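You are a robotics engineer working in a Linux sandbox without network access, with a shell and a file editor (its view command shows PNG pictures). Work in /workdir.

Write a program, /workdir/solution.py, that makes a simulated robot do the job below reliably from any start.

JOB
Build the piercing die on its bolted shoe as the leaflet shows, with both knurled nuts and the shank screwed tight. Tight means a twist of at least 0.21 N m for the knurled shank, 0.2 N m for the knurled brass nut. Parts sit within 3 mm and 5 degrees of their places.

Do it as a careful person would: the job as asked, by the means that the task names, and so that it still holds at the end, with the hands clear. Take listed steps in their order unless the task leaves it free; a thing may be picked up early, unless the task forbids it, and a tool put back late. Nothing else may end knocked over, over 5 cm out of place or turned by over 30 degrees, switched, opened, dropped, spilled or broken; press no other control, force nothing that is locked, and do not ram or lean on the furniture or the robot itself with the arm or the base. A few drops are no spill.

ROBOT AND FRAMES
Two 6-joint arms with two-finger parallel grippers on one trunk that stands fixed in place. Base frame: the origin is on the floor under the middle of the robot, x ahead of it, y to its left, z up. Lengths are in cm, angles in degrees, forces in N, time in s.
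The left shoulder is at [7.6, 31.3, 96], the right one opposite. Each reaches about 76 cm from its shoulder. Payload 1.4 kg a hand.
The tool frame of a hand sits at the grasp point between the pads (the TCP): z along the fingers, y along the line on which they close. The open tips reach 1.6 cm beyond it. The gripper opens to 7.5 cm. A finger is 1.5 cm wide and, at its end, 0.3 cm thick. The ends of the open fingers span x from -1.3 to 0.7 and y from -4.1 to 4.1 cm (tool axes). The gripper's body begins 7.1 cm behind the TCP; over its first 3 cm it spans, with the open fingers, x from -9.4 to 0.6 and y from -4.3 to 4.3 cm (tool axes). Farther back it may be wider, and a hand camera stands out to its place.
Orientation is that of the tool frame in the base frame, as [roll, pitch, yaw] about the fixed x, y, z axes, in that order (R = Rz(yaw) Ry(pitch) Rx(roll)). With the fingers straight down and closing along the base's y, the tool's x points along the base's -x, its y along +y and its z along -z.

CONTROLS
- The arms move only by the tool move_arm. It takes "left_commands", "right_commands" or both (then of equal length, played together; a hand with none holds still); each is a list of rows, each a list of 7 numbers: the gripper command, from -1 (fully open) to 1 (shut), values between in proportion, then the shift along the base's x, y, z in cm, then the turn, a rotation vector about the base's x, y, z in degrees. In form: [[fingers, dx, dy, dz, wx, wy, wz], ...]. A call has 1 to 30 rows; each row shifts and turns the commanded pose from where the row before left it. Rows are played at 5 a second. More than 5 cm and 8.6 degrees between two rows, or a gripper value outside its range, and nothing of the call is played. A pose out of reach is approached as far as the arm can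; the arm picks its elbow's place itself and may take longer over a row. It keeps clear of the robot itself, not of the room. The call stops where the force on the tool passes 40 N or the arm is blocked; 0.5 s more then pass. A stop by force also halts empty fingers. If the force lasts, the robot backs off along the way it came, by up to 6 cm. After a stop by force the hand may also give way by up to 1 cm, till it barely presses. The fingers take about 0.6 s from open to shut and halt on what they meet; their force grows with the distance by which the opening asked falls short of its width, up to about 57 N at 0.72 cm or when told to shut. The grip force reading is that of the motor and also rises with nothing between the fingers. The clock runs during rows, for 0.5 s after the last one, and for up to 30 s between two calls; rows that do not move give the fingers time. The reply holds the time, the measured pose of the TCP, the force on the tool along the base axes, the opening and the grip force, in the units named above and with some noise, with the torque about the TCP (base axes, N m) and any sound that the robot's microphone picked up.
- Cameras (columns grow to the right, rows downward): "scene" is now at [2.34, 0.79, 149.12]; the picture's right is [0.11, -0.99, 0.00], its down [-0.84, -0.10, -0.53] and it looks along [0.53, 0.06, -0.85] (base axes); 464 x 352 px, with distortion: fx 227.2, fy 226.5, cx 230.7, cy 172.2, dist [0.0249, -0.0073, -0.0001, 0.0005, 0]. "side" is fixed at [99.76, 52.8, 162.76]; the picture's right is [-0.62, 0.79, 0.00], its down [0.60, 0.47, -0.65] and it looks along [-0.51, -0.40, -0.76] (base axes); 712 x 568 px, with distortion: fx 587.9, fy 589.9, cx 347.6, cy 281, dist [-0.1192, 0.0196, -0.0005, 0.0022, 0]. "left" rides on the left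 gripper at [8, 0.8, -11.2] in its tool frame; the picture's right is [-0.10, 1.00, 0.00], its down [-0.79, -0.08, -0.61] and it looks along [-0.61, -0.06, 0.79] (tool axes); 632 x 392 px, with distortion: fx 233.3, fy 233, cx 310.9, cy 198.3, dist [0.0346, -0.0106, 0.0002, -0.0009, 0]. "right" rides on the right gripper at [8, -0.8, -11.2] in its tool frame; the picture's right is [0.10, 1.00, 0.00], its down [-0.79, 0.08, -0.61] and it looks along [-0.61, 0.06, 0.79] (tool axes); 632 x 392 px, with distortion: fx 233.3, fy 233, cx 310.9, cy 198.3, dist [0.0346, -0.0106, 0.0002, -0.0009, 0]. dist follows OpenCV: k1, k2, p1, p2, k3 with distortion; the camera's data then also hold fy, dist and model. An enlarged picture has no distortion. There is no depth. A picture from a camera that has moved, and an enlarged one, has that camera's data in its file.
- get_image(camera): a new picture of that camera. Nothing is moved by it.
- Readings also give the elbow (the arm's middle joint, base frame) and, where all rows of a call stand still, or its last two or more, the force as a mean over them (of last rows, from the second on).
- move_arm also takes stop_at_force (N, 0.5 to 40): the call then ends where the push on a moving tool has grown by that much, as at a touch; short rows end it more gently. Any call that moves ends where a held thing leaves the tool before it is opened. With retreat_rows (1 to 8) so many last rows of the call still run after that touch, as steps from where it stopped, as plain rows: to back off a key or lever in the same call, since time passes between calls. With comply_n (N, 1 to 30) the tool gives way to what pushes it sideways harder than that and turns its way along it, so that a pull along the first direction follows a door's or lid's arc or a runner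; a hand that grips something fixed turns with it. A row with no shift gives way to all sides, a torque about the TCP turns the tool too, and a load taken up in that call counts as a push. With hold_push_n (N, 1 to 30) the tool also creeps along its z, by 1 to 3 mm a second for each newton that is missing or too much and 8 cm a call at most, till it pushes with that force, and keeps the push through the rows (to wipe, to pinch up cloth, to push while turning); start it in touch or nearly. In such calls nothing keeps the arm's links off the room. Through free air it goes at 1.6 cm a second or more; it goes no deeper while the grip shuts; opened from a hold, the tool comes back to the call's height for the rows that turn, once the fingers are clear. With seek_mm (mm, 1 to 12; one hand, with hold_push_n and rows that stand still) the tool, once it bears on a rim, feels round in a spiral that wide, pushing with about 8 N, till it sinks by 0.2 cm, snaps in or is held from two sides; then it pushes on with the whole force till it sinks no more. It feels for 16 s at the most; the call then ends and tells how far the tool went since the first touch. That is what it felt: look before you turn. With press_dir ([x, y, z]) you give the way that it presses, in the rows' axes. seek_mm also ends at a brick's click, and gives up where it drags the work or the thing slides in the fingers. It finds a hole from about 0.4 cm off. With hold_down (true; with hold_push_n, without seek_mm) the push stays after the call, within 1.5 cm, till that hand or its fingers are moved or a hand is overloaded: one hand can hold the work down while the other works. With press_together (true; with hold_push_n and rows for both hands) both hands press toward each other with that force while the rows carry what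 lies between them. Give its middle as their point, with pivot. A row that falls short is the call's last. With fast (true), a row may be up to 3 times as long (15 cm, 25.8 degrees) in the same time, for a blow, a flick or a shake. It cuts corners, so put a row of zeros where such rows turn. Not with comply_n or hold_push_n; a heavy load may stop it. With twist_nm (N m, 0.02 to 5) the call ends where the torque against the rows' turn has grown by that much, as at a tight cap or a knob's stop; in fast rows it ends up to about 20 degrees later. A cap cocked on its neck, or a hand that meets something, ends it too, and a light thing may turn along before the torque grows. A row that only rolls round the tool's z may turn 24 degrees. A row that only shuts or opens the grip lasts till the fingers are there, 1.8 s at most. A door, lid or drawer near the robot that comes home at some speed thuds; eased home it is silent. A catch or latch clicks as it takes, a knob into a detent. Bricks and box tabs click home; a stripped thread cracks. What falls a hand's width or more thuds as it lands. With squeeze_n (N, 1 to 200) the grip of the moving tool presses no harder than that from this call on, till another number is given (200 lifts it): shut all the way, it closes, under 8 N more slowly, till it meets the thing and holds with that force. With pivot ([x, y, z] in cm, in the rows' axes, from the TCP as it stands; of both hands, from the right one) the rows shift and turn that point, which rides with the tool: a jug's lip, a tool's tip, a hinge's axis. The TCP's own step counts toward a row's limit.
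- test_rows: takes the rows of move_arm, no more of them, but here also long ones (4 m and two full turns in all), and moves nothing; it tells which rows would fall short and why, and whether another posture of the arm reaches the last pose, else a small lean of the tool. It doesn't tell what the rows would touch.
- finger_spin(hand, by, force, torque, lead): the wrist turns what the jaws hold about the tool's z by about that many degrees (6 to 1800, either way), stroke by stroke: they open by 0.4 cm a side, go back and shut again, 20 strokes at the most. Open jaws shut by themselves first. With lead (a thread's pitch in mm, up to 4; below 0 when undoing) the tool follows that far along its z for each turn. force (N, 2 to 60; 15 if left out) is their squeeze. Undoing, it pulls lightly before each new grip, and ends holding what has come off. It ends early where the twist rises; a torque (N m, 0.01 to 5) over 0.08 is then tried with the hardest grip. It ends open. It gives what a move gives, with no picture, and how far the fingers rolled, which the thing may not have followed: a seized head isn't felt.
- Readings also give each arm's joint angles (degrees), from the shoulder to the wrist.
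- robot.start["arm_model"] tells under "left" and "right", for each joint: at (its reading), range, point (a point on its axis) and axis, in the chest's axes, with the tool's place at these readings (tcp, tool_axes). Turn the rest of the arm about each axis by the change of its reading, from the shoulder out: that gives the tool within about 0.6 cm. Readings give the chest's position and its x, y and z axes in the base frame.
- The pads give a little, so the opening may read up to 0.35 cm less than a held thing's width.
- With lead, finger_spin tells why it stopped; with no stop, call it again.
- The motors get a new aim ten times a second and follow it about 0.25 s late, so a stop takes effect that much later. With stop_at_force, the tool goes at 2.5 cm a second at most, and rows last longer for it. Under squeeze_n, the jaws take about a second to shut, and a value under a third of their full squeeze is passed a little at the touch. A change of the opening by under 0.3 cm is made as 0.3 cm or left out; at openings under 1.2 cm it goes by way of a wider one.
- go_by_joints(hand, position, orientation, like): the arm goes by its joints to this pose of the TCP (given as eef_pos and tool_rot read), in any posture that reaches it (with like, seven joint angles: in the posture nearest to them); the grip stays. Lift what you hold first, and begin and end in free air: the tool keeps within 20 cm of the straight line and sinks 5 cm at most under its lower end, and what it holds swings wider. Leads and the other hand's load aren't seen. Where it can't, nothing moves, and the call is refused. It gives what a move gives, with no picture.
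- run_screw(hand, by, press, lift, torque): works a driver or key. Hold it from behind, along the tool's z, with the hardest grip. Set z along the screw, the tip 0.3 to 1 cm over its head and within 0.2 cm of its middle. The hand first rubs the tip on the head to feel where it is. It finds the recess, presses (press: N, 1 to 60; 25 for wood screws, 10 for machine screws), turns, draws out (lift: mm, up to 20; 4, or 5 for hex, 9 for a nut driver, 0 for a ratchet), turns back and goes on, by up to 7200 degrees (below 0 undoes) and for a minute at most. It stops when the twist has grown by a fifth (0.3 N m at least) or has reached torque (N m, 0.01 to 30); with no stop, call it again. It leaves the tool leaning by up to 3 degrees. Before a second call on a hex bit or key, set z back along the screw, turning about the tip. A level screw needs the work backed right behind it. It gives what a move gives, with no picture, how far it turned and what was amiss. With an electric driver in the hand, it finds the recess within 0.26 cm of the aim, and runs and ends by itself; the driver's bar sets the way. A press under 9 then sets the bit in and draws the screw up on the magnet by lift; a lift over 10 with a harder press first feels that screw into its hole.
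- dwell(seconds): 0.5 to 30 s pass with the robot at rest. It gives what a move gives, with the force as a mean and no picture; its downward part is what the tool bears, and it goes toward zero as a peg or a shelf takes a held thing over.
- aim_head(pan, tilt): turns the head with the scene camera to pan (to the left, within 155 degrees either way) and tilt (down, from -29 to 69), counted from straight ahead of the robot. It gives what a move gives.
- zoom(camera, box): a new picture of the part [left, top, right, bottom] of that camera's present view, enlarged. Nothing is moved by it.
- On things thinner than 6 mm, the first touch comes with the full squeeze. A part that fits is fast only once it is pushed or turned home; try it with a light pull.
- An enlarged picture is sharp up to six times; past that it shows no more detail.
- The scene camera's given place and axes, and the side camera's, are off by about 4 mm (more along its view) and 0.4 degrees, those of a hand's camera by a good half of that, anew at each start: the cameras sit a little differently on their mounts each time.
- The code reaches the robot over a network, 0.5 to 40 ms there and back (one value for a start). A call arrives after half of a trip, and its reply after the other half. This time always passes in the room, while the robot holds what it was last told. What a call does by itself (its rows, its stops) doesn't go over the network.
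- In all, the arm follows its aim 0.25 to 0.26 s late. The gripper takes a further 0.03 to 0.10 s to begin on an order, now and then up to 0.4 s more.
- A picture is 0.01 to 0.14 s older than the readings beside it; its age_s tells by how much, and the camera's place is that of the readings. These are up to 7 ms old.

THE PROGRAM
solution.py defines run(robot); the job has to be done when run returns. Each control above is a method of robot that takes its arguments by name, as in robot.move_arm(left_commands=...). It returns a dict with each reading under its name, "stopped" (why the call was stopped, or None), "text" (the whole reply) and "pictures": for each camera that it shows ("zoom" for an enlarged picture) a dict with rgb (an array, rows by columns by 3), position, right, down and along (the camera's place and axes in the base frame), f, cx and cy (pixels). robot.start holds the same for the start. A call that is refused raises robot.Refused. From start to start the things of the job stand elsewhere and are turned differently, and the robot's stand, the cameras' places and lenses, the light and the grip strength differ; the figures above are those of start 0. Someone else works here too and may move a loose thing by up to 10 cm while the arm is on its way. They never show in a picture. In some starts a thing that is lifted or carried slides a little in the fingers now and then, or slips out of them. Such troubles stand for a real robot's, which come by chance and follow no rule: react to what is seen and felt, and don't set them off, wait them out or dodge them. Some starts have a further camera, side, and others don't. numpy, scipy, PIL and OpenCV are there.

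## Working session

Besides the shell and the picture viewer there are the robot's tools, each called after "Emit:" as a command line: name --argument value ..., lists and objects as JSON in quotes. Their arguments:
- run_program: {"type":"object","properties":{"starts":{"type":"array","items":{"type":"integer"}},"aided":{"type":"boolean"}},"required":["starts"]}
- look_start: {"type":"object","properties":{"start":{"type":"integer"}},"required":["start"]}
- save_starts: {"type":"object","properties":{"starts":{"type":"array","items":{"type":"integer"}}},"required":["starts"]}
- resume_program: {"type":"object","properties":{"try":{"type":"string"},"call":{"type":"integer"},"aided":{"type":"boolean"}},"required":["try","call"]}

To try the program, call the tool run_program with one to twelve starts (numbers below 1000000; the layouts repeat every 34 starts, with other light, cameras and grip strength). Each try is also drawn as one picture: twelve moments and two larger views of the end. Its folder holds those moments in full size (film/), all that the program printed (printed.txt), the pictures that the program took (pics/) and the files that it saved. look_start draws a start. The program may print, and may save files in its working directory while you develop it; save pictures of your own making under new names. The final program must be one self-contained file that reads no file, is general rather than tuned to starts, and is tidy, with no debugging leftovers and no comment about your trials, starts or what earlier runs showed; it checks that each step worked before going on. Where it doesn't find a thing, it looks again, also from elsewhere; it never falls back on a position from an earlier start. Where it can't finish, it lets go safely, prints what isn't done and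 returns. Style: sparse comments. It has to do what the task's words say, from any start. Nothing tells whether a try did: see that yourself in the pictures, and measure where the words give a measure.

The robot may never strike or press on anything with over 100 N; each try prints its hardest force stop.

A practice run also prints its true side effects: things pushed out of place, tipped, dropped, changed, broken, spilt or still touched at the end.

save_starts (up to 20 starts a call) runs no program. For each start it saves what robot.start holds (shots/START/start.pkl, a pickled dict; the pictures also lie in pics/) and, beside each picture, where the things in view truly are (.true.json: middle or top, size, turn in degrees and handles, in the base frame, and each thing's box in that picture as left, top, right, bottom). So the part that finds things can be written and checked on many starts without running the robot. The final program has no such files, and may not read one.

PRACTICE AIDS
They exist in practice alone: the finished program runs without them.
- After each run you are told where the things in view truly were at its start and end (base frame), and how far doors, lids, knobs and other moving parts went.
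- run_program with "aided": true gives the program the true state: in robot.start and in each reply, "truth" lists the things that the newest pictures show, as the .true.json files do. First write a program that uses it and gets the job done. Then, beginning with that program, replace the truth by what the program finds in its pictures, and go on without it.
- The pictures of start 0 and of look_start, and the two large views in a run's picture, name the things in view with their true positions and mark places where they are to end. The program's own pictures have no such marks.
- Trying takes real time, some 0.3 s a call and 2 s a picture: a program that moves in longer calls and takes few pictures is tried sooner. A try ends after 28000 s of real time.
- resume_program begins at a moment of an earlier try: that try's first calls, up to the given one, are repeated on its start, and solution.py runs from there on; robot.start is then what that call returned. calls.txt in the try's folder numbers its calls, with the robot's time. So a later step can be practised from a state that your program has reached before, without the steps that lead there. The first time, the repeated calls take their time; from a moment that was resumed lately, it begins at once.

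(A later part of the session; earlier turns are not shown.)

```bash
cd /workdir && cp -r src /tmp/src_020
```

```text
(no output)
```

Emit:
run_program --starts '[40,42,48,35]'

```text
start 40: the program ran to its end; ended at 1224 s after 840 calls; force stops 0; side effects: none; picture: runs/020_start40/film.png
truly, at the start (base frame, cm): black die block middle [46.1, 43.8, 74.8], turned 12.0 degrees; yellow stripper plate middle [36.2, 9.3, 74.4], turned -122.0 degrees; short locating pin middle [39.4, 35.9, 75.0], turned 125.0 degrees; red punch holder middle [30.6, -37.1, 76.2], turned 75.0 degrees; black backing disc middle [40.2, -56.1, 74.4], turned 16.0 degrees; guide pillar middle [52.8, 34.6, 80.0], turned -103.0 degrees; steel die button middle [49.5, 12.0, 74.8], turned -145.0 degrees; green spacer middle [32.9, 31.8, 74.5], turned 176.0 degrees; blue die spring middle [51.9, -42.5, 76.6], turned -123.0 degrees; brass guide bush middle [56.7, -28.1, 75.2], turned 31.0 degrees; piercing punch middle [50.7, 25.3, 77.2], turned -103.0 degrees; guide pillar middle [51.7, 29.7, 80.0], turned -103.0 degrees; steel die button middle [53.3, 6.0, 74.8], turned 83.0 degrees; green spacer middle [38.2, 29.2, 74.5], turned 29.0 degrees; blue die spring middle [34.6, -13.4, 76.6], turned -47.0 degrees; brass guide bush middle [41.5, -31.7, 75.2], turned -165.0 degrees
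truly, at the end (base frame, cm): black die block middle [44.9, -4.9, 77.2], turned -90.0 degrees; yellow stripper plate middle [45.0, -5.0, 79.4], turned -90.0 degrees; short locating pin middle [44.9, -4.9, 77.8], turned -66.0 degrees; red punch holder middle [45.0, -5.1, 84.6], turned -90.0 degrees; black backing disc middle [45.0, -5.1, 85.0], turned -43.0 degrees; guide pillar middle [45.0, -13.5, 79.8], turned -90.0 degrees; steel die button middle [44.9, -3.3, 77.2], turned -112.0 degrees; green spacer middle [45.1, -1.0, 78.5], turned 31.0 degrees; blue die spring middle [45.2, 3.5, 79.0], turned -53.0 degrees; brass guide bush middle [45.2, 3.5, 82.8], turned 73.0 degrees; guide pillar middle [45.1, 3.5, 79.8], turned -117.0 degrees; steel die button middle [45.0, -6.5, 77.2], turned -3.0 degrees; green spacer middle [45.0, -9.0, 78.5], turned -19.0 degrees; blue die spring middle [44.9, -13.6, 79.0], turned 0.0 degrees; brass guide bush middle [44.9, -13.5, 82.8], turned -76.0 degrees; piercing punch middle [45.0, -6.6, 81.9], turned -70.0 degrees

start 42: the program ran to its end; ended at 604 s after 518 calls; force stops 0; side effects: none; picture: runs/020_start42/film.png
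truly, at the start (base frame, cm): black die block middle [36.4, 26.4, 74.8], turned -37.0 degrees; yellow stripper plate middle [30.2, 38.7, 74.4], turned -35.0 degrees; short locating pin middle [61.5, 37.6, 75.0], turned 42.0 degrees; red punch holder middle [33.6, -23.3, 76.2], turned -88.0 degrees; black backing disc middle [56.0, -22.4, 74.4], turned 62.0 degrees; guide pillar middle [53.0, 39.2, 80.0], turned -95.0 degrees; steel die button middle [46.2, 26.8, 74.8], turned -85.0 degrees; green spacer middle [41.4, 42.8, 74.5], turned -25.0 degrees; blue die spring middle [53.1, -8.9, 76.6], turned -44.0 degrees; brass guide bush middle [58.1, 5.0, 75.2], turned -56.0 degrees; piercing punch middle [52.2, 29.7, 77.2], turned -95.0 degrees; guide pillar middle [52.6, 34.2, 80.0], turned -95.0 degrees; steel die button middle [45.4, 20.4, 74.8], turned -82.0 degrees; green spacer middle [45.9, 42.8, 74.5], turned 93.0 degrees; blue die spring middle [39.8, -18.3, 76.6], turned 92.0 degrees; brass guide bush middle [31.0, -4.2, 75.2], turned 100.0 degrees
truly, at the end (base frame, cm): black die block middle [45.0, 5.1, 77.2], turned -90.0 degrees; yellow stripper plate middle [45.0, 5.1, 79.4], turned -90.0 degrees; short locating pin middle [44.9, 5.1, 77.8], turned 4.0 degrees; red punch holder middle [33.6, -23.3, 76.2], turned -88.0 degrees; black backing disc middle [56.0, -22.4, 74.4], turned 62.0 degrees; guide pillar middle [53.0, 39.2, 80.0], turned -95.0 degrees; steel die button middle [45.0, 3.4, 77.2], turned -107.0 degrees; green spacer middle [45.0, 1.1, 78.5], turned 15.0 degrees; blue die spring middle [53.1, -8.9, 76.6], turned -44.0 degrees; brass guide bush middle [58.1, 5.0, 75.2], turned -56.0 degrees; piercing punch middle [52.2, 29.7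, 77.2], turned -95.0 degrees; guide pillar middle [45.0, -3.4, 79.8], turned -107.0 degrees; steel die button middle [45.0, 6.6, 77.2], turned 102.0 degrees; green spacer middle [45.0, 9.0, 78.5], turned -65.0 degrees; blue die spring middle [39.8, -18.3, 76.6], turned 92.0 degrees; brass guide bush middle [31.0, -4.2, 75.2], turned 100.0 degrees

start 48: the program ran to its end; ended at 1153 s after 828 calls; force stops 0; side effects: none; picture: runs/020_start48/film.png
truly, at the start (base frame, cm): black die block middle [35.2, 47.8, 74.8], turned 24.0 degrees; yellow stripper plate middle [47.5, 48.3, 74.4], turned 108.0 degrees; short locating pin middle [56.7, 11.7, 75.0], turned 153.0 degrees; red punch holder middle [39.3, -13.1, 76.2], turned -6.0 degrees; black backing disc middle [37.2, 2.2, 74.4], turned 174.0 degrees; guide pillar middle [56.4, 53.9, 80.0], turned -69.0 degrees; steel die button middle [59.4, 17.3, 74.8], turned -90.0 degrees; green spacer middle [41.7, 29.9, 74.5], turned -168.0 degrees; blue die spring middle [65.0, 7.5, 76.6], turned -11.0 degrees; brass guide bush middle [63.7, -1.7, 75.2], turned 47.0 degrees; piercing punch middle [59.8, 45.1, 77.2], turned -69.0 degrees; guide pillar middle [58.2, 49.3, 80.0], turned -69.0 degrees; steel die button middle [48.0, 60.3, 74.8], turned 81.0 degrees; green spacer middle [31.9, 58.1, 74.5], turned -62.0 degrees; blue die spring middle [47.3, -41.6, 76.6], turned -156.0 degrees; brass guide bush middle [64.4, -11.4, 75.2], turned -133.0 degrees
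truly, at the end (base frame, cm): black die block middle [49.9, 15.0, 77.2], turned 90.0 degrees; yellow stripper plate middle [50.0, 15.0, 79.4], turned -90.0 degrees; short locating pin middle [49.9, 15.0, 77.8], turned 158.0 degrees; red punch holder middle [50.0, 15.1, 84.6], turned 90.0 degrees; black backing disc middle [50.0, 15.2, 85.0], turned 53.0 degrees; guide pillar middle [50.0, 23.5, 79.8], turned -92.0 degrees; steel die button middle [50.0, 16.6, 77.2], turned 7.0 degrees; green spacer middle [50.0, 19.0, 78.5], turned -162.0 degrees; blue die spring middle [50.1, 23.5, 79.0], turned 99.0 degrees; brass guide bush middle [50.1, 23.6, 82.8], turned 59.0 degrees; piercing punch middle [50.0, 13.5, 81.9], turned -175.0 degrees; guide pillar middle [50.0, 6.5, 79.8], turned -90.0 degrees; steel die button middle [50.0, 13.4, 77.2], turned 19.0 degrees; green spacer middle [50.0, 11.0, 78.5], turned 177.0 degrees; blue die spring middle [49.8, 6.5, 79.0], turned -108.0 degrees; brass guide bush middle [49.9, 6.6, 82.8], turned -99.0 degrees

start 35: the program ran to its end; ended at 1169 s after 857 calls; force stops 0; side effects: none; picture: runs/020_start35/film.png
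truly, at the start (base frame, cm): black die block middle [58.2, -9.1, 74.8], turned 99.0 degrees; yellow stripper plate middle [64.0, 13.4, 74.4], turned -119.0 degrees; short locating pin middle [61.4, -4.5, 75.0], turned 122.0 degrees; red punch holder middle [39.9, -31.0, 76.2], turned 154.0 degrees; black backing disc middle [37.1, -58.5, 74.4], turned 16.0 degrees; guide pillar middle [46.3, 18.4, 80.0], turned -73.0 degrees; steel die button middle [33.0, -6.3, 74.8], turned -34.0 degrees; green spacer middle [33.2, 22.6, 74.5], turned -33.0 degrees; blue die spring middle [30.2, -12.5, 76.6], turned 131.0 degrees; brass guide bush middle [46.2, -43.0, 75.2], turned 113.0 degrees; piercing punch middle [49.1, 9.3, 77.2], turned -73.0 degrees; guide pillar middle [47.8, 13.6, 80.0], turned -73.0 degrees; steel die button middle [47.0, 27.9, 74.8], turned -122.0 degrees; green spacer middle [34.2, 2.9, 74.5], turned -66.0 degrees; blue die spring middle [35.5, -19.5, 76.6], turned 167.0 degrees; brass guide bush middle [58.7, -51.5, 75.2], turned 145.0 degrees
truly, at the end (base frame, cm): black die block middle [44.9, -15.0, 77.2], turned 90.0 degrees; yellow stripper plate middle [45.0, -15.1, 79.4], turned -90.0 degrees; short locating pin middle [44.9, -15.1, 77.8], turned 95.0 degrees; red punch holder middle [45.1, -15.0, 84.6], turned -90.0 degrees; black backing disc middle [45.1, -15.0, 85.0], turned 15.0 degrees; guide pillar middle [45.1, -6.5, 79.8], turned -120.0 degrees; steel die button middle [44.9, -16.7, 77.2], turned 48.0 degrees; green spacer middle [45.0, -11.1, 78.5], turned 14.0 degrees; blue die spring middle [44.9, -23.5, 79.0], turned 131.0 degrees; brass guide bush middle [44.9, -23.5, 82.8], turned 170.0 degrees; piercing punch middle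 [45.1, -13.4, 81.9], turned -158.0 degrees; guide pillar middle [45.0, -23.5, 79.8], turned -117.0 degrees; steel die button middle [44.9, -13.5, 77.2], turned 156.0 degrees; green spacer middle [45.0, -19.1, 78.5], turned 18.0 degrees; blue die spring middle [45.1, -6.5, 79.0], turned 59.0 degrees; brass guide bush middle [45.1, -6.4, 82.8], turned -124.0 degrees
```

```bash
cd /workdir && grep "Trying\|Stopped\|Not done\|is built\|HOLDER off\|>>" runs/020_start*/log.txt | cut -c1-220
```

```text
runs/020_start35/log.txt:826 1122   HOLDER off [-0.24  0.25 -0.07]
runs/020_start35/log.txt:843 1144   HOLDER off [-0.23  0.11 -0.1 ]
runs/020_start35/log.txt:856 1164   HOLDER off [ 0.06  0.1  -0.07]
runs/020_start35/log.txt:The die is built, with both nuts and the shank tight.
runs/020_start40/log.txt:298 386    >> move_arm stopped in row 6 (right hand): the held thing left the tool; the commanded pose is now the measured one | right joints allow a turn about the tool's z of: [150.0, -80.0] / 
runs/020_start40/log.txt:305 398    >> move_arm stopped in row 6 (right hand): the held thing left the tool; the commanded pose is now the measured one | right joints allow a turn about the tool's z of: [150.0, -80.0] / 
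runs/020_start40/log.txt:384 539    >> move_arm stopped in row 3 (right hand): the held thing left the tool; the commanded pose is now the measured one | right joints allow a turn about the tool's z of: [140.0, -90.0] / 
runs/020_start40/log.txt:391 551    >> move_arm stopped in row 6 (right hand): the held thing left the tool; the commanded pose is now the measured one | right joints allow a turn about the tool's z of: [150.0, -80.0] / 
runs/020_start40/log.txt:399 564    >> move_arm stopped in row 5 (right hand): the held thing left the tool; the commanded pose is now the measured one | right joints allow a turn about the tool's z of: [150.0, -80.0] / 
runs/020_start40/log.txt:407 576    >> move_arm stopped in row 6 (right hand): the held thing left the tool; the commanded pose is now the measured one | right joints allow a turn about the tool's z of: [150.0, -80.0] / 
runs/020_start40/log.txt:784 1116    >> move_arm stopped in row 5 (right hand): the held thing left the tool; the commanded pose is now the measured one | right joints allow a turn about the tool's z of: [130.0, -100.0] 
runs/020_start40/log.txt:792 1131    >> move_arm stopped in row 6 (right hand): the held thing left the tool; the commanded pose is now the measured one | right joints allow a turn about the tool's z of: [150.0, -80.0] /
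runs/020_start40/log.txt:803 1152   HOLDER off [-0.37  0.39 -0.05]
runs/020_start40/log.txt:820 1182   HOLDER off [-0.27  0.04 -0.07]
runs/020_start40/log.txt:839 1216   HOLDER off [-0.12  0.03 -0.05]
runs/020_start40/log.txt:The die is built, with both nuts and the shank tight.
runs/020_start42/log.txt:344 511    >> move_arm stopped in row 6 (left hand): the held thing left the tool; the commanded pose is now the measured one | left joints allow a turn about the tool's z of: [150.0, -80.0] / st
runs/020_start42/log.txt:366 540    >> move_arm stopped in row 4 (left hand): the held thing left the tool; the commanded pose is now the measured one | left joints allow a turn about the tool's z of: [190.0, -40.0] / st
runs/020_start42/log.txt:Trying again: the pillar slipped out of the fingers
runs/020_start42/log.txt:Trying again: the pillar is out of reach
runs/020_start42/log.txt:Trying again: the pillar is out of reach
runs/020_start42/log.txt:Trying again: the pillar is out of reach
runs/020_start42/log.txt:Trying again: the pillar is out of reach
runs/020_start42/log.txt:Trying again: the pillar is out of reach
runs/020_start42/log.txt:Trying again: the pillar is out of reach
runs/020_start42/log.txt:Trying again: the pillar is out of reach
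runs/020_start42/log.txt:Trying again: the pillar is out of reach
runs/020_start42/log.txt:Trying again: the pillar is out of reach
runs/020_start42/log.txt:Trying again: the pillar is out of reach
runs/020_start42/log.txt:Stopped: a step failed ten times
runs/020_start42/log.txt:Not done: pillar, spring, spring, bush, bush, holder, punch, punch, disc, shank, centring of the holder
runs/020_start48/log.txt:Trying again: the spacer is not where it was
runs/020_start48/log.txt:184 204    >> move_arm stopped in row 7 (left hand): the held thing left the tool; the commanded pose is now the measured one | left joints allow a turn about the tool's z of: [140.0, -100.0] / h
runs/020_start48/log.txt:Trying again: the spacer slipped out of the fingers
runs/020_start48/log.txt:587 789   HOLDER off [ 0.16  0.26 -0.04]
runs/020_start48/log.txt:598 802   HOLDER off [ 0.15  0.1  -0.05]
runs/020_start48/log.txt:795 1096   HOLDER off [-0.3   0.27 -0.1 ]
runs/020_start48/log.txt:808 1120   HOLDER off [-0.03  0.26 -0.09]
runs/020_start48/log.txt:827 1147   HOLDER off [-0.02  0.02 -0.1 ]
runs/020_start48/log.txt:The die is built, with both nuts and the shank tight.
```

```bash
cd /workdir && tail -80 runs/020_start42/log.txt | cut -c1-220; cat runs/020_start42/printed.txt | tail -30 | cut -c1-220
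```

```text
358 530   look pillar 0.61 body [-0.   -0.04  0.01  0.06  0.18 -0.  ] hand [ 0.01  0.11 -0.11  0.01 -0.02  0.  ]
358 530   look pillar 0.62 body [-0.02  0.02 -0.    0.78  0.37  0.  ] hand [ 0.04 -0.06  0.09 -0.08 -0.03 -0.  ]
358 530   look pillar 0.37 body [ 0.    0.03  0.01  0.27 -0.04  0.87] hand [-0.   -0.08 -0.02 -0.03 -0.   -0.01]
358 530   look pillar 0.71 body [-0.02 -0.11 -0.   -0.    0.   -1.03] hand [ 0.04  0.27  0.03  0.1  -0.03  0.04]
358 530   look pillar 0.37 body [ 0.03  0.04  0.    0.   -0.    1.58] hand [-0.07 -0.1  -0.02 -0.05  0.02 -0.03]
358 530   look pillar 0.70 body [-0.04 -0.12 -0.   -0.    0.   -5.37] hand [ 0.1   0.28  0.03  0.11 -0.04  0.15]
358 530 PILLAR -8.5 left cost 1.0 tilt -5 elbow 63/56 [52.01 34.09 74.6 ] [-0.   -0.01  1.  ] final
359 534       move [-1 -1 -1  1 -1 -1] lag [-0.16  0.62 -0.2   0.15  0.01  0.01] bias [-0.   -0.11  0.05  0.07 -0.06 -0.2 ] play [0.19 0.92 0.48 0.57 0.36 0.39] e 57 shift [ 0.01  0.19 -0.16  0.14  0.63 -0.02] 
360 534   look pillar 0.65 body [ 0.06  0.41 -0.    0.14  0.66  0.  ] hand [-0.02 -0.08  0.03 -0.03 -0.06  0.  ]
361 535       move [ 1  1 -1 -1  1 -1] lag [ 0.26  0.27 -0.35  0.3   0.15 -0.19] bias [-0.12 -0.11  0.04  0.03 -0.14 -0.16] play [0.2  0.93 0.48 0.56 0.37 0.39] e 57 shift [ 0.    0.17 -0.15  0.19  0.6  -0.05] 
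362 535   look pillar 0.67 body [ 0.01  0.03  0.   -0.19 -0.16  0.  ] hand [-0.09 -0.2  -0.02 -0.01  0.02  0.01]
363 537       move [ 1  1  1 -1 -1 -1] lag [ 0.13  0.04 -0.18 -0.23 -0.05 -0.26] bias [-0.12 -0.11  0.04  0.03 -0.14 -0.15] play [0.2  0.93 0.48 0.56 0.37 0.39] e 60 shift [ 0.    0.17 -0.15  0.19  0.6  -0.05] 
364 538       move [ 1  0  0 -1 -1 -1] lag [-0.05  0.04 -0.1   0.08 -0.32 -0.01] bias [-0.08 -0.11  0.04  0.01 -0.04 -0.15] play [0.2  0.93 0.48 0.56 0.38 0.39] e 60 shift [-0.01  0.17 -0.16  0.16  0.55 -0.04] 
364 538   before grip [-0.04  0.07 -0.1  -0.24  0.03  0.24]
365 539   gripped 1.51 58.7 [-0.04  0.08 -0.11 -0.24  0.02  0.25]
366 540    >> move_arm stopped in row 4 (left hand): the held thing left the tool; the commanded pose is now the measured one | left joints allow a turn about the tool's z of: [190.0, -40.0] / stopped in row 4 (left hand
Trying again: the pillar slipped out of the fingers
366 540 TROUBLE 
367 544       move [ 1 -1  1  1  1 -1] lag [ 0.    0.21 -0.06  0.39  0.15 -0.38] bias [-0.05 -0.07 -0.01 -0.02 -0.03 -0.07] play [0.2  0.93 0.48 0.56 0.38 0.39] e 100 shift [ 0.07  0.26 -0.15  0.31  0.1  -0.42] 
380 546 survey for ['pillar']
380 546   found pillar 0.67 [51.97 34.14 74.6 ] [-0.01 -0.02  1.  ]
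380 546 PILLAR -8.5 left cost 1.0 tilt -5 elbow 63/56 [51.97 34.14 74.6 ] [-0.01 -0.02  1.  ] final
381 553       move [-1  1 -1 -1 -1  1] lag [-0.2   0.04 -0.69  0.31  0.23  0.62] bias [ 0.04 -0.12  0.14  0.02  0.04 -0.27] play [0.2  0.92 0.49 0.56 0.38 0.4 ] e 57 shift [ 0.06  0.29 -0.29  0.41  0.37 -0.22] 
382 553   look pillar 0.65 body [ 0.15  0.27 -0.    0.25  0.6  -0.  ] hand [-0.06 -0.1   0.18 -0.05 -0.05 -0.  ]
383 554       move [-1  1 -1 -1  1  1] lag [ 0.1  -0.72  0.94 -0.72  0.03 -0.31] bias [ 0.03 -0.03  0.11  0.06  0.   -0.15] play [0.2  0.92 0.49 0.56 0.38 0.39] e 55 shift [ 0.09  0.26 -0.29  0.25  0.39 -0.22] 
384 554   look pillar 0.67 body [-0.   -0.   -0.   -0.54  0.35 -0.  ] hand [ 0.01  0.04  0.01  0.06 -0.03 -0.  ]
385 555       move [ 1  1  1 -1 -1 -1] lag [ 0.22 -0.11  0.29 -0.48 -0.12 -0.09] bias [ 0.03 -0.03  0.11  0.06  0.   -0.15] play [0.2  0.92 0.49 0.56 0.38 0.39] e 59 shift [ 0.09  0.26 -0.29  0.25  0.39 -0.22] 
385 555   before grip [-0.08 -0.02  0.04 -0.06  0.3  -0.01]
386 557   gripped 1.48 59.1 [-0.17 -0.1  -0.   -0.09  0.46 -0.01]
387 558       move [ 0 -1 -1  1  0  0] lag [ 0.09  0.1  -0.58  0.42  0.13  0.01] bias [ 0.03 -0.03  0.1   0.05  0.   -0.14] play [0.2  0.92 0.49 0.56 0.38 0.39] e 54 shift [ 0.09  0.26 -0.29  0.25  0.39 -0.22] 
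388 563       move [-1 -1  1 -1 -1  1] lag [ 0.18  0.19 -0.3   0.24  0.64 -0.23] bias [-0.17 -0.07  0.02 -0.02 -0.35  0.03] play [0.2  0.92 0.49 0.56 0.38 0.39] e 50 shift [ 0.02  0.25 -0.34  0.1   0.59 -0.37] 
390 563   seat look 0.72 0.73 0.79 held [-0.06 -0.12  0.02  0.66 -0.61 -0.  ] hand [ 0.04  0.14 -0.18  0.1   0.47 -0.  ]
391 564       move [ 1 -1  1 -1 -1 -1] lag [ 0.19 -0.54  0.83 -0.6  -0.1   0.33] bias [-0.23 -0.   -0.01  0.03 -0.32 -0.07] play [0.21 0.92 0.49 0.56 0.38 0.38] e 53 shift [ 0.03  0.21 -0.33  0.04  0.54 -0.24] 
393 564   seat look 0.77 0.77 0.77 held [-0.01 -0.02  0.04  0.06  0.01 -0.  ] hand [-0.1  -0.08 -0.07 -0.05  0.13 -0.16]
393 564   hover [-0.13 -0.11  0.    0.09  0.23 -0.5 ] 2.8
394 566       move [0 0 0 0 1 1] lag [ 0.02 -0.05 -0.19  0.11 -0.18  0.02] bias [-0.23  0.   -0.01  0.04 -0.28 -0.08] play [0.21 0.92 0.49 0.56 0.37 0.38] e 53 shift [ 0.04  0.21 -0.33  0.06  0.5  -0.24] 
395 567       move [ 0  0  0  0 -1  1] lag [ 0.02 -0.02  0.02  0.   -0.24 -0.01] bias [-0.23  0.   -0.01  0.04 -0.25 -0.09] play [0.21 0.92 0.49 0.56 0.38 0.38] e 53 shift [ 0.04  0.22 -0.32  0.09  0.45 -0.24] 
395 567   steered [-0.01  0.04 -0.1   0.44  0.17  0.43] 0.6
396 568       move [0 1 0 0 0 0] lag [-0.01  0.78 -0.29  0.79  0.08  0.09] bias [-0.23  0.   -0.01  0.04 -0.25 -0.08] play [0.21 0.92 0.49 0.56 0.38 0.38] e 53 shift [ 0.04  0.22 -0.32  0.09  0.45 -0.24] [ 0  0  0 -1  0 
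396 568   dipped [-0.01  0.04 -0.11  0.4   0.09  0.43]
397 570       move [0 1 0 0 0 0] lag [ 0.01  0.12  0.1   0.97  0.01 -0.06] bias [-0.23  0.   -0.01  0.04 -0.25 -0.08] play [0.21 0.92 0.49 0.56 0.38 0.38] e 53 shift [ 0.04  0.22 -0.32  0.09  0.45 -0.24] [ 0  0  0 -1  0 
397 570   dipped [-0.12  0.12 -1.12  0.84  0.7   0.42]
398 571       move [ 1 -1  1 -1 -1 -1] lag [ 0.07  0.27 -0.29  0.21  0.08  0.04] bias [-0.23  0.   -0.01  0.04 -0.24 -0.08] play [0.21 0.92 0.49 0.56 0.38 0.38] e 57 shift [ 0.04  0.22 -0.32  0.09  0.45 -0.24] 
398 571   lowered [ 0.01 -0.06  0.03 -0.19 -0.14 -0.04] 
399 572       move [ 0 -1 -1  1  0  0] lag [-0.04  0.01 -0.47  0.24 -0.03  0.06] bias [-0.22  0.05  0.03  0.03 -0.22 -0.08] play [0.21 0.92 0.49 0.56 0.38 0.38] e 51 shift [ 0.03  0.22 -0.34  0.12  0.47 -0.25] 
400 572   check pillar 0.93 [-0.02 -0.02  0.01 -0.31  0.33 -0.  ] hand [ 0.08  0.03 -0.03 -0.14 -0.3   0.12]
400 572 checkpoint {'move_arm': (245, 1218), 'zoom': (151, 163), 'aim_head': (2, 4), 'get_image': (2, 2)} cpu 70
400 572 checkpoint {'move_arm': (245, 1218), 'zoom': (151, 163), 'aim_head': (2, 4), 'get_image': (2, 2)} cpu 70
Trying again: the pillar is out of reach
400 572 TROUBLE 
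401 580       move [ 1 -1  1  1  1 -1] lag [-0.33  0.36  0.35 -0.39 -0.03  0.26] bias [ 0.1  -0.16 -0.12  0.14 -0.06 -0.14] play [0.21 0.92 0.49 0.56 0.38 0.38] e 100 shift [-0.02  0.18 -0.26  0.15  0.52 -0.2 ] 
414 581 survey for []
Trying again: the pillar is out of reach
414 581 TROUBLE 
427 584 survey for []
Trying again: the pillar is out of reach
427 584 TROUBLE 
440 586 survey for []
Trying again: the pillar is out of reach
440 586 TROUBLE 
453 589 survey for []
Trying again: the pillar is out of reach
453 589 TROUBLE 
466 592 survey for []
Trying again: the pillar is out of reach
466 592 TROUBLE 
479 595 survey for []
Trying again: the pillar is out of reach
479 595 TROUBLE 
492 598 survey for []
Trying again: the pillar is out of reach
492 598 TROUBLE 
505 600 survey for []
Trying again: the pillar is out of reach
505 600 TROUBLE 
518 603 survey for []
Trying again: the pillar is out of reach
518 603 TROUBLE 
Stopped: a step failed ten times
Not done: pillar, spring, spring, bush, bush, holder, punch, punch, disc, shank, centring of the holder
```

```bash
cd /workdir && cat src/h_job.py
```

```text
PATIENCE = 3000


class Job(Bench):
    """The handling of the parts."""

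    # ------------------------------------------------------------ taking and setting down

    def widest_opening(self, body, pose):
        """The opening that leaves the fingers the most room, both to a part and to the things around it."""
        room, width = self.room(body), body.shape.grip.width
        return max(np.minimum(width + np.array([3, 2, 1.2, .8]), WIDEST),
                   key=lambda w: min((w - width) / 2, np.r_[-1, MARGINS][room.clearance(pose[None], w)[0]]) + .01 * w * (w < width + 1.3))

    def take(self, body, carry):
        """Grips and lifts a part, unless it turns out to lie otherwise than was planned."""
        arm, shape, goal = carry.arm, body.shape, carry.start @ carry.grasp
        opening = max(self.widest_opening(body, goal), shape.grip.width + 1.2)
        cloud, sink = hand_cloud(WIDEST)
        close = min(body.points()[:, 2].max() - apply(goal, TIP * Z)[2] + .9, 2.4)
        above = max(-(self.room().gap(apply(goal, cloud)) - sink).min() + 2.5, close + 1.5)
        self.hover(arm, goal, above, WIDEST)
        arm.set_opening(opening)
        for height in [above] + [4.5] * int(above > 7.5) + [close] * 3:
            if height < above:
                arm.glide(shifted(goal, height * Z), 2.5)
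            way = goal - arm.pose
            change = self.look_at(arm, body, .6 if height == above else .1)
            if change is None:
                return False
            goal = change @ goal
            if height == close and norm((goal - arm.pose - way)[:3, 3]) < .35:
                break
        R, spare, spin = level_axes(goal), (opening - shape.grip.width) / 2, 3 if shape.round else 1.5
        arm.trim(shifted(goal, close * Z), strictness((.3, .25 * spare, .6), (1.5, 2, spin), R), TIP * Z, 2)
        arm.glide(goal, .8, touching=True)
        arm.trim(goal, strictness((.2, .15, .12), (1.5, 2, spin), R), TIP * Z, 3)
        note('  before grip', difference(goal, arm.pose, TIP * Z))  # dev
        if norm(difference(goal, arm.pose, TIP * Z)[:3]) > .7:
            self.withdraw(arm, body)
            raise Trouble(f'the fingers did not get around the {body.name}')
        arm.work_fingers(0)
        note('  gripped', arm.opening, arm.reply[arm.name + '_grasp_force'], difference(goal, arm.pose, TIP * Z))  # dev
        if not -.45 < arm.opening - shape.grip.width < .25:
            self.withdraw(arm, body, opening)
            raise Trouble(f'the fingers missed the {body.name}')
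        found = inv(arm.pose) @ goal @ inv(carry.grasp)
        pads = apply(inv(found), Z) * (shape in (BLOCK, STRIPPER), 0, 1)
        across = found[:3, 1] if shape in (BLOCK, STRIPPER) else np.cross(found[:3, 2], np.cross(Y, found[:3, 2]))
        squared = nudged(found, np.r_[0, 0, 0, turn_of(swing(across * np.sign(across[1]), Y))], apply(found, pads))
        arm.held, arm.in_hand = body, shifted(squared, -Y * apply(squared, pads)[1])
        self.loose.remove(body)
        arm.bear(shape.weight)
        if not arm.glide(shifted(arm.pose, 3.2 * Z), 1.2, touching=shape in (PILLAR, PUNCH)):
            raise Trouble(f'the {body.name} could not be lifted')
        return True

    def let_go(self, arm):
        body = arm.held
        arm.bear(0.0)
        arm.held = None
        self.withdraw(arm, body, self.widest_opening(body, arm.pose))

    def withdraw(self, arm, body, opening=None):
        level = arm.pose[2, 3] + max(body.points()[:, 2].max() - apply(arm.pose, TIP * Z)[2] + 1.2, 2)
        for _ in range(2):
            if arm.pose[2, 3] < level - .7:
                arm.follow(arm.sweep([arm.q, lifted(arm, arm.q, arm.pose[2, 3] + 1.2), lifted(arm, arm.q, level)]), opening=opening)

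    def set_down(self, arm, end):
        body = arm.held
        self.hover(arm, end @ inv(arm.in_hand), 3)
        with suppress(Trouble):
            self.look_in_hand(arm, arm.picture(body.points(200), 1.2), [arm.hand()])
        arm.in_hand = inv(arm.pose) @ body.pose
        goal = end @ inv(arm.in_hand)
        arm.glide(shifted(goal, .6 * Z))
        for depth in (.3, .8):
            arm.glide(shifted(goal, -depth * Z), .4, touching=True)
            note('  set down', difference(goal, arm.pose))  # dev
            if arm.pose[2, 3] - goal[2, 3] > .2 - depth:
                break
        place = body.middle
        self.let_go(arm)
        body.pose = end if is_lying(end) or not body.shape.round else flat(*end[:2, 3], TABLE)
        body.pose = shifted(body.pose, (place - apply(end, body.shape.middle)) * (1, 1, 0))
        self.loose.append(body)

    def put_away(self, arm):
        """Sets a held part down on an open place."""
        relays = relay_stations(self.room(), self.corners, [arm], arm.held, inv(arm.in_hand)[None], arm.held.shape.round)
        cost, _, _, end = min((relay.choice() for relay in relays), key=lambda choice: choice[0], default=[np.inf] * 4)
        if np.isinf(cost):
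            raise Trouble(f'there is no place to set the {arm.held.name} down')
        self.set_down(arm, end)

    def shove(self, body):
        """Pushes a part that cannot be taken to a better place."""
        plan = plan_shove(self.room(body), self.room(), self.corners, self.arms, body)
        if not plan:
            raise Trouble(f'the {body.name} is out of reach')
        arm, first, last = plan
        note('SHOVE', body.name, arm.name, first[:3, 3], last[:3, 3], first[:3, 2])  # dev
        self.hover(arm, first, 3, 0)
        for depth in (.6, 1.2):
            arm.glide(shifted(first, -depth * Z), .7, touching=True)
            if arm.pose[2, 3] - first[2, 3] > .25 - depth:
                break
        level = Z * np.clip(arm.pose[2, 3] - .2 - first[2, 3], -1, .2)
        arm.glide(shifted(last, level), .5, touching=True)
        arm.glide(shifted(arm.pose, unit(first[:3, 3] - last[:3, 3]) * .5 + 2.5 * Z))
        self.loose.remove(body)
        self.survey()

    # ------------------------------------------------------------ putting parts in

    def mouth(self, seat, like):
        return self.guided(seat, seat.entry, like)

    def aim(self, arm, mouth, height, exact):
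        """The pose from which a dip brings the held part into a mouth, and the weights for a miss of it."""
        shape, q = arm.held.shape, arm.joints_for(mouth @ inv(arm.in_hand))
        step, way = arm.shoulder_way(q, arm.in_hand[:3, 3])
        weights = strictness((exact, exact, .35), (1.2, 1.2, 8) if shape.round else (1.2, 1.2, np.degrees(exact / shape.radius) * 1.2))
        return arm.pose_at(q + height * step), weights @ (np.eye(6) - np.outer(way * (1, 1, 0, 1, 1, 1), np.eye(6)[2]))

    def enter(self, arm, seat, like):
        """Dips the held part at the mouth of its seat till it sinks in, aiming anew and then also nearer and farther."""
        exact, travel = .03 if seat.shape in (PIN, PUNCH) else .06, seat.entry - seat.z - seat.drop
        self.travel(arm, arm.joints_for(shifted(self.mouth(seat, like), (2.5 if seat.shape is HOLDER else 1.8) * Z) @ inv(arm.in_hand)))
        self.look_at_seat(arm, seat)
        arm.glide(self.aim(arm, self.mouth(seat, like), .9, exact)[0], 1)
        for attempt, beyond in enumerate((0, 0, .07, -.07, 0, .15, -.15, 0)):
            for _ in range(3 if attempt or exact < .05 or seat.shape is SHANK else 1):
                self.look_at_seat(arm, seat)
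                mouth, foot = shifted(self.mouth(seat, like), beyond * level_axes(arm.pose)[:, 0]), arm.in_hand[:3, 3]
                goal, weights = self.aim(arm, mouth, .75, exact)
                note('  hover', difference(goal, arm.pose, foot), '%.1f' % norm(weights @ difference(arm.pose, goal, foot)))  # dev
                if norm(weights @ difference(arm.pose, goal, foot)) < 1.3:
                    break
                arm.trim(goal, weights, foot, 5)
                note('  steered', difference(goal, arm.pose, foot), '%.1f' % norm(weights @ difference(arm.pose, goal, foot)))  # dev
            for depth in (.7, 1.3) if travel > .6 else (.8,):
                arm.dip(arm.held.position[2] - mouth[2, 3] + depth, foot)
                note('  dipped', difference(mouth, arm.held.pose))  # dev
                if travel > .6 and arm.held.position[2] - mouth[2, 3] < -.5:
                    return
            self.look_at_seat(arm, seat)
            miss = difference(self.mouth(seat, like), arm.held.pose)
            note('  probed', miss)  # dev
            if miss[2] < -min(.45, travel - .18) and norm(miss[:2]) < .25:
                return
            arm.dip(miss[2] - .75, foot)
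        raise Trouble(f'the {seat.shape.name} did not go in')

    def insert(self, arm, seat, like):
        """Brings the held part down to its seat, rocking it where it sticks, and lets it go."""
        body = arm.held
        self.enter(arm, seat, like)
        mouth = self.mouth(seat, like)
        home = shifted(mouth, (seat.z + seat.drop - seat.entry) * Z)
        for press, *rock in ((.1, 0, 0), (.8, 0, 0), (.5, 1.5, 0), (.5, 0, 1.5), (.5, -1.5, 0), (.5, 0, -1.5)):
            if body.position[2] - home[2, 3] > .3:
                pose = nudged(shifted(home, -press * Z), np.r_[0, 0, 0, rock, 0], mouth[:3, 3])
                arm.follow(arm.line(pose @ inv(arm.in_hand), .8, arm.in_hand[:3, 3]), touching=True)
                note('  lowered', difference(home, body.pose), arm.reply['stopped'] or '')  # dev
                if body.position[2] > max(mouth[2, 3] - .6, home[2, 3] + .6):
                    raise Trouble(f'the {body.name} stuck at the mouth of its seat')
        self.pending = body
        self.let_go(arm)

    def press(self, seat):
        """Presses the pending part down with the finger tips, where it stands highest."""
        body, grip = self.pending, seat.shape.grip
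        high_end = 0 if body.shape.round else np.clip(body.pose[2, 0] * 200, -1, 1) * min(.7 * body.shape.high[0], 5)
        home = shifted(self.guided(seat, seat.z, body.pose), body.pose[:3, 0] * high_end)
        grasps = np.array([upright_grasp(grip.face, tilt) for tilt in range(-10, 31, 5)])
        poses = frame(home[:3, 3]) @ hinge(2, heading(home[:3, 0]) + np.arange(0, 360, 15 if body.shape.round else 90))
        rise = body.position[2] - home[2, 3] + 1.5
        cost, k, g, pose = Station(self.room(body), self.arms, grasps, shifted(poses, .15 * Z), grip.straddle, rise).choice()
        note('  PRESS', cost)  # dev
        if np.isfinite(cost):
            arm, goal = self.arms[k], shifted(pose, -.15 * Z) @ grasps[g]
            self.hover(arm, goal, max(rise, seat.entry - seat.z - grip.face + 1.5), grip.straddle)
            self.measure(arm, seat, [rise - 1.5], .5)
            arm.trim(shifted(goal, (arm.pose[2, 3] - goal[2, 3]) * Z), strictness((.12, .12, .5), (2, 2, 5)), TIP * Z)
            arm.glide(shifted(goal, -1.2 * Z), .6, touching=True)
            note('  pressed', difference(goal, arm.pose, TIP * Z))  # dev
            self.withdraw(arm, body)
            arm.work_fingers(max(grip.width + 1, 4))

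    def screw(self, seat, height):
        """Turns the pending part down by its knurl with a light grip, and then with the hardest till the fingers slip."""
        body, knurl, place = self.pending, 2 * seat.shape.high[0], self.seat_pose(seat)[:3, 3]
        opening, room = knurl + 1.6, self.room(body)
        (_, run), arm = max(((stroke_poses(room, arm, place, opening), arm) for arm in self.arms), key=lambda o: o[0][0] - 6 * o[1].parked)
        if len(run) < 12:
            raise Trouble(f'the {body.name} cannot be turned')
        note('  SCREW', arm.name, len(run), 'tilt %.0f' % angle(run[0][:3, 2], -Z), 'elbow %.0f' % arm.joints_for(run)[:, 2].min())  # dev

        def poses():
            lifts = max(height + .1 - KNURL_TIP, 0) - .002 * np.arange(len(run))
            return np.array([shifted(T, (body.position - place) * (1, 1, 0) + lift * Z) for T, lift in zip(run, lifts)])

        turns, heights, torques, firm, around = len(run) * STROKE_STEP / 360, [], [], False, False
        while len(heights) * turns < 16:
            if not around:
                self.hover(arm, poses()[0], body.shape.high[2] + .8, opening)
                self.measure(arm, seat, [height], .45)
                arm.glide(poses()[0])
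            arm.trim(poses()[0], strictness((.3, .25, .2), (3, 3, 10), level_axes(run[0])), TIP * Z, 2)
            seen = self.measure(arm, seat, [height], .45)
            height = height if seen is None else seen
            heights.append(height)
            earlier = heights[:-int(2.5 / turns + 1)]
            stalled = bool(earlier) and height > earlier[-1] - .1
            if stalled and len(torques) > 16:
                self.withdraw(arm, body)
                if np.median(torques[-12:]) > .24:
                    return
                raise Trouble(f'the {body.name} does not run down its thread')
            firm, path = firm or stalled or height < .14, arm.joints_for(poses())
            step = 10 if firm else len(path)
            for k in range(0, len(path) - 4, step):
                torque = arm.twist(path[k:k + step + 1], None if k else 0 if firm else knurl - .25, not firm)
                note('  stroke', len(heights), k, 'firm' * int(firm), 'torque %.2f' % (-9 if torque is None else torque), arm.opening, arm.reply[arm.name + '_grasp_force'], arm.lag)  # dev
                around = torque is not None and arm.opening > knurl - .4
                if not around:
                    self.withdraw(arm, body, arm.opening + .6)
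                    break
                torques += [torque] * int(firm)
                if sum(torque > .38 for torque in torques) > 1 or sum(torque > .32 for torque in torques) > 2:
                    return self.withdraw(arm, body, opening)
            if around:
                arm.follow([*path[norm(path - arm.q).argmin():2:-6], path[0]], opening=opening, fast=not arm.adrift)
        self.withdraw(arm, body)
        raise Trouble(f'the {body.name} did not get tight')

    def overhang(self, face):
        """How far a face of the holder stands out from where it belongs."""
        holder = self.built[HOLDER_SEAT]
        return (apply(inv(self.seat_pose(HOLDER_SEAT, holder.pose)) @ holder.pose, face.mark) - face.mark) @ face.out

    def nudge(self, face):
        holder = self.built[HOLDER_SEAT]
        out, marks = holder.pose[:3, :3] @ face.out, np.vstack([holder.points(40), self.shoe.points(40)])
        plan = plan_nudge(self.room(), self.arms, apply(holder.pose, face.points), out, holder.position[2] + 1.4, marks)
        if not plan:
            return
        arm, start = plan
        note('  NUDGE', arm.name, out, start[:3, 3], 'tilt %.0f' % angle(start[:3, 2], -Z), 'elbow %.0f' % arm.joints_for(start)[2], 'x', start[:3, 0])  # dev
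        self.hover(arm, start, 3, 0)
        self.look_at_assembly(arm)
        push = .5
        arm.glide(start, 1)
        while self.overhang(face) > .05 and push < 3 and not arm.halted:
            push += max(self.overhang(face), .2)
            arm.glide(shifted(start, -push * out), .5, touching=True)
            self.look_at_assembly(arm)
            note('  nudged %.2f' % push, np.array([self.overhang(f) for f in FACES[::2]]), difference(start, arm.pose, TIP * Z))  # dev
        arm.glide(start, 1)
        arm.glide(shifted(start, 3 * Z))

    def centre_holder(self, tolerance, tries):
        """Pushes the holder back over the shoe, from where the pillars' play has let it go. Tells how far off it remains."""
        for attempt in range(tries + 1):
            self.inspect()
            face = max(FACES, key=self.overhang)
            note('  HOLDER off', np.array([self.overhang(f) for f in FACES[::2]]))  # dev
            if attempt == tries or self.overhang(face) < tolerance:
                return self.overhang(face)
            self.nudge(face)

    # ------------------------------------------------------------ the steps

    def choose(self, seat):
        """The part to take next on the way to filling a seat, and its carry, or None if it cannot be taken."""
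        options = []
        for body in [b for b in self.loose if b.shape is seat.shape]:
            for other in self.loose:
                if other.middle[2] > body.middle[2] and other is not body and body.distance(other.points() - .3 * Z).min() < -.1:
                    return other, plan_carry(self.room(other), self.corners, self.arms, other)
            room = self.room(body)
            options.append((body, plan_carry(room, self.corners, self.arms, body, partial(seat_station, room, self.arms, seat, self.seat_pose(seat)))))
        # A part that has fallen onto the assembly goes first.
        return min(options, key=lambda o: (self.shoe.distance(o[0].middle * (1, 1, 0) + Z * (TABLE + .5)) > 0, o[1].cost if o[1] else np.inf))

    def bring(self, seat):
        for _ in range(10):
            body, carry = self.choose(seat)
            if not carry:
                self.shove(body)
                continue
            note(body.name.upper(), seat.x, carry.arm.name, 'cost %.1f' % carry.cost, 'tilt %.0f' % heading((-carry.grasp[2, 2], carry.grasp[0, 2])), 'elbow %.0f/%.0f' % tuple(carry.arm.joints_for(T @ carry.grasp)[2] for T in (carry.start, carry.end)), body.position, body.axis, 'final' if carry.final else carry.end[:3, 3])  # dev
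            if self.take(body, carry):
                if carry.final:
                    return self.insert(carry.arm, seat, carry.end)
                self.set_down(carry.arm, carry.end)
        raise Trouble(f'the {seat.shape.name} could not be brought to its seat')

    def fit(self, seat):
        if seat.shape in self.missing() and not self.pending:
            self.look_around(seat.shape, self.mishap)
        if not self.pending and seat.shape in self.missing():
            self.pending = Body(seat.shape, self.seat_pose(seat))
        if not self.pending:
            if seat.shape is PUNCH and max(map(self.overhang, FACES)) > .17:
                self.centre_holder(.17, 2)
            self.bring(seat)
        height = self.check(seat)
        checkpoint(self)  # dev
        if seat.shape in THREADED and height < seat.drop + .3:
            self.screw(seat, height)
            height = self.check(seat)
        for limit in (.2, .25) * (seat.shape not in THREADED):
            # A punch lands on the stripper if the holder is off centre.
            if height > limit and seat.shape is PUNCH:
                self.centre_holder(.08, 2)
                height = self.check(seat)
            if height > limit:
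                self.press(seat)
                height = self.check(seat)
        if height > .33:
            if seat.shape not in THREADED or height > seat.drop:
                self.loose.append(self.pending)
                self.pending = None
            raise Trouble(f'the {seat.shape.name} stands {10 * height:.0f} mm high')
        self.built[seat], self.pending = self.pending, None

    def finish(self):
        if self.centre_holder(.13, 5) > .2:
            raise Trouble('the holder stands off centre')
        self.finished = True

    def free_hands(self):
        for arm in self.arms:
            if arm.held:
                self.put_away(arm)
            elif arm.opening > .25 and arm.reply[arm.name + '_grasp_force'] > 5:
                arm.work_fingers(arm.opening + 1.4)
            self.park(arm)

    def persist(self, step):
        """Does a step; after a mishap it frees the hands, looks anew and comes from another side."""
        self.mishap = self.shoe.position
        for attempt in range(10):
            if max(arm.reply['t'] for arm in self.arms) > PATIENCE:
                raise Trouble('the job has taken too long')
            self.favour = turn(Z * 140 * attempt) @ X * (attempt > 1)
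            try:
                if attempt:
                    self.free_hands()
                    self.survey()
                return step()
            except Exception as trouble:
                print(f'Trying again: {trouble}')
                note('TROUBLE', '' if isinstance(trouble, Trouble) else traceback.format_exc())  # dev
                self.mishap = next((arm.pose[:3, 3] for arm in self.arms if not arm.parked), self.mishap)
        raise Trouble('a step failed ten times')

    def build(self):
        for seat in SEATS:
            if seat not in self.built:  # dev
                self.persist(partial(self.fit, seat))  # dev
            checkpoint(self)  # dev
            continue  # dev
            self.persist(partial(self.fit, seat))
        self.persist(self.finish)


def run(robot):
    job = Job(robot)
    try:
        job.prepare()
        job.build()
    except Exception as trouble:
        print(f'Stopped: {trouble}')
    for _ in range(3):
        with suppress(Exception):
            job.free_hands()
    undone = [seat.shape.name for seat in SEATS if seat not in job.built] + ['centring of the holder'] * (not job.finished)
    print('Not done: ' + ', '.join(undone) if undone else 'The die is built, with both nuts and the shank tight.')
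```

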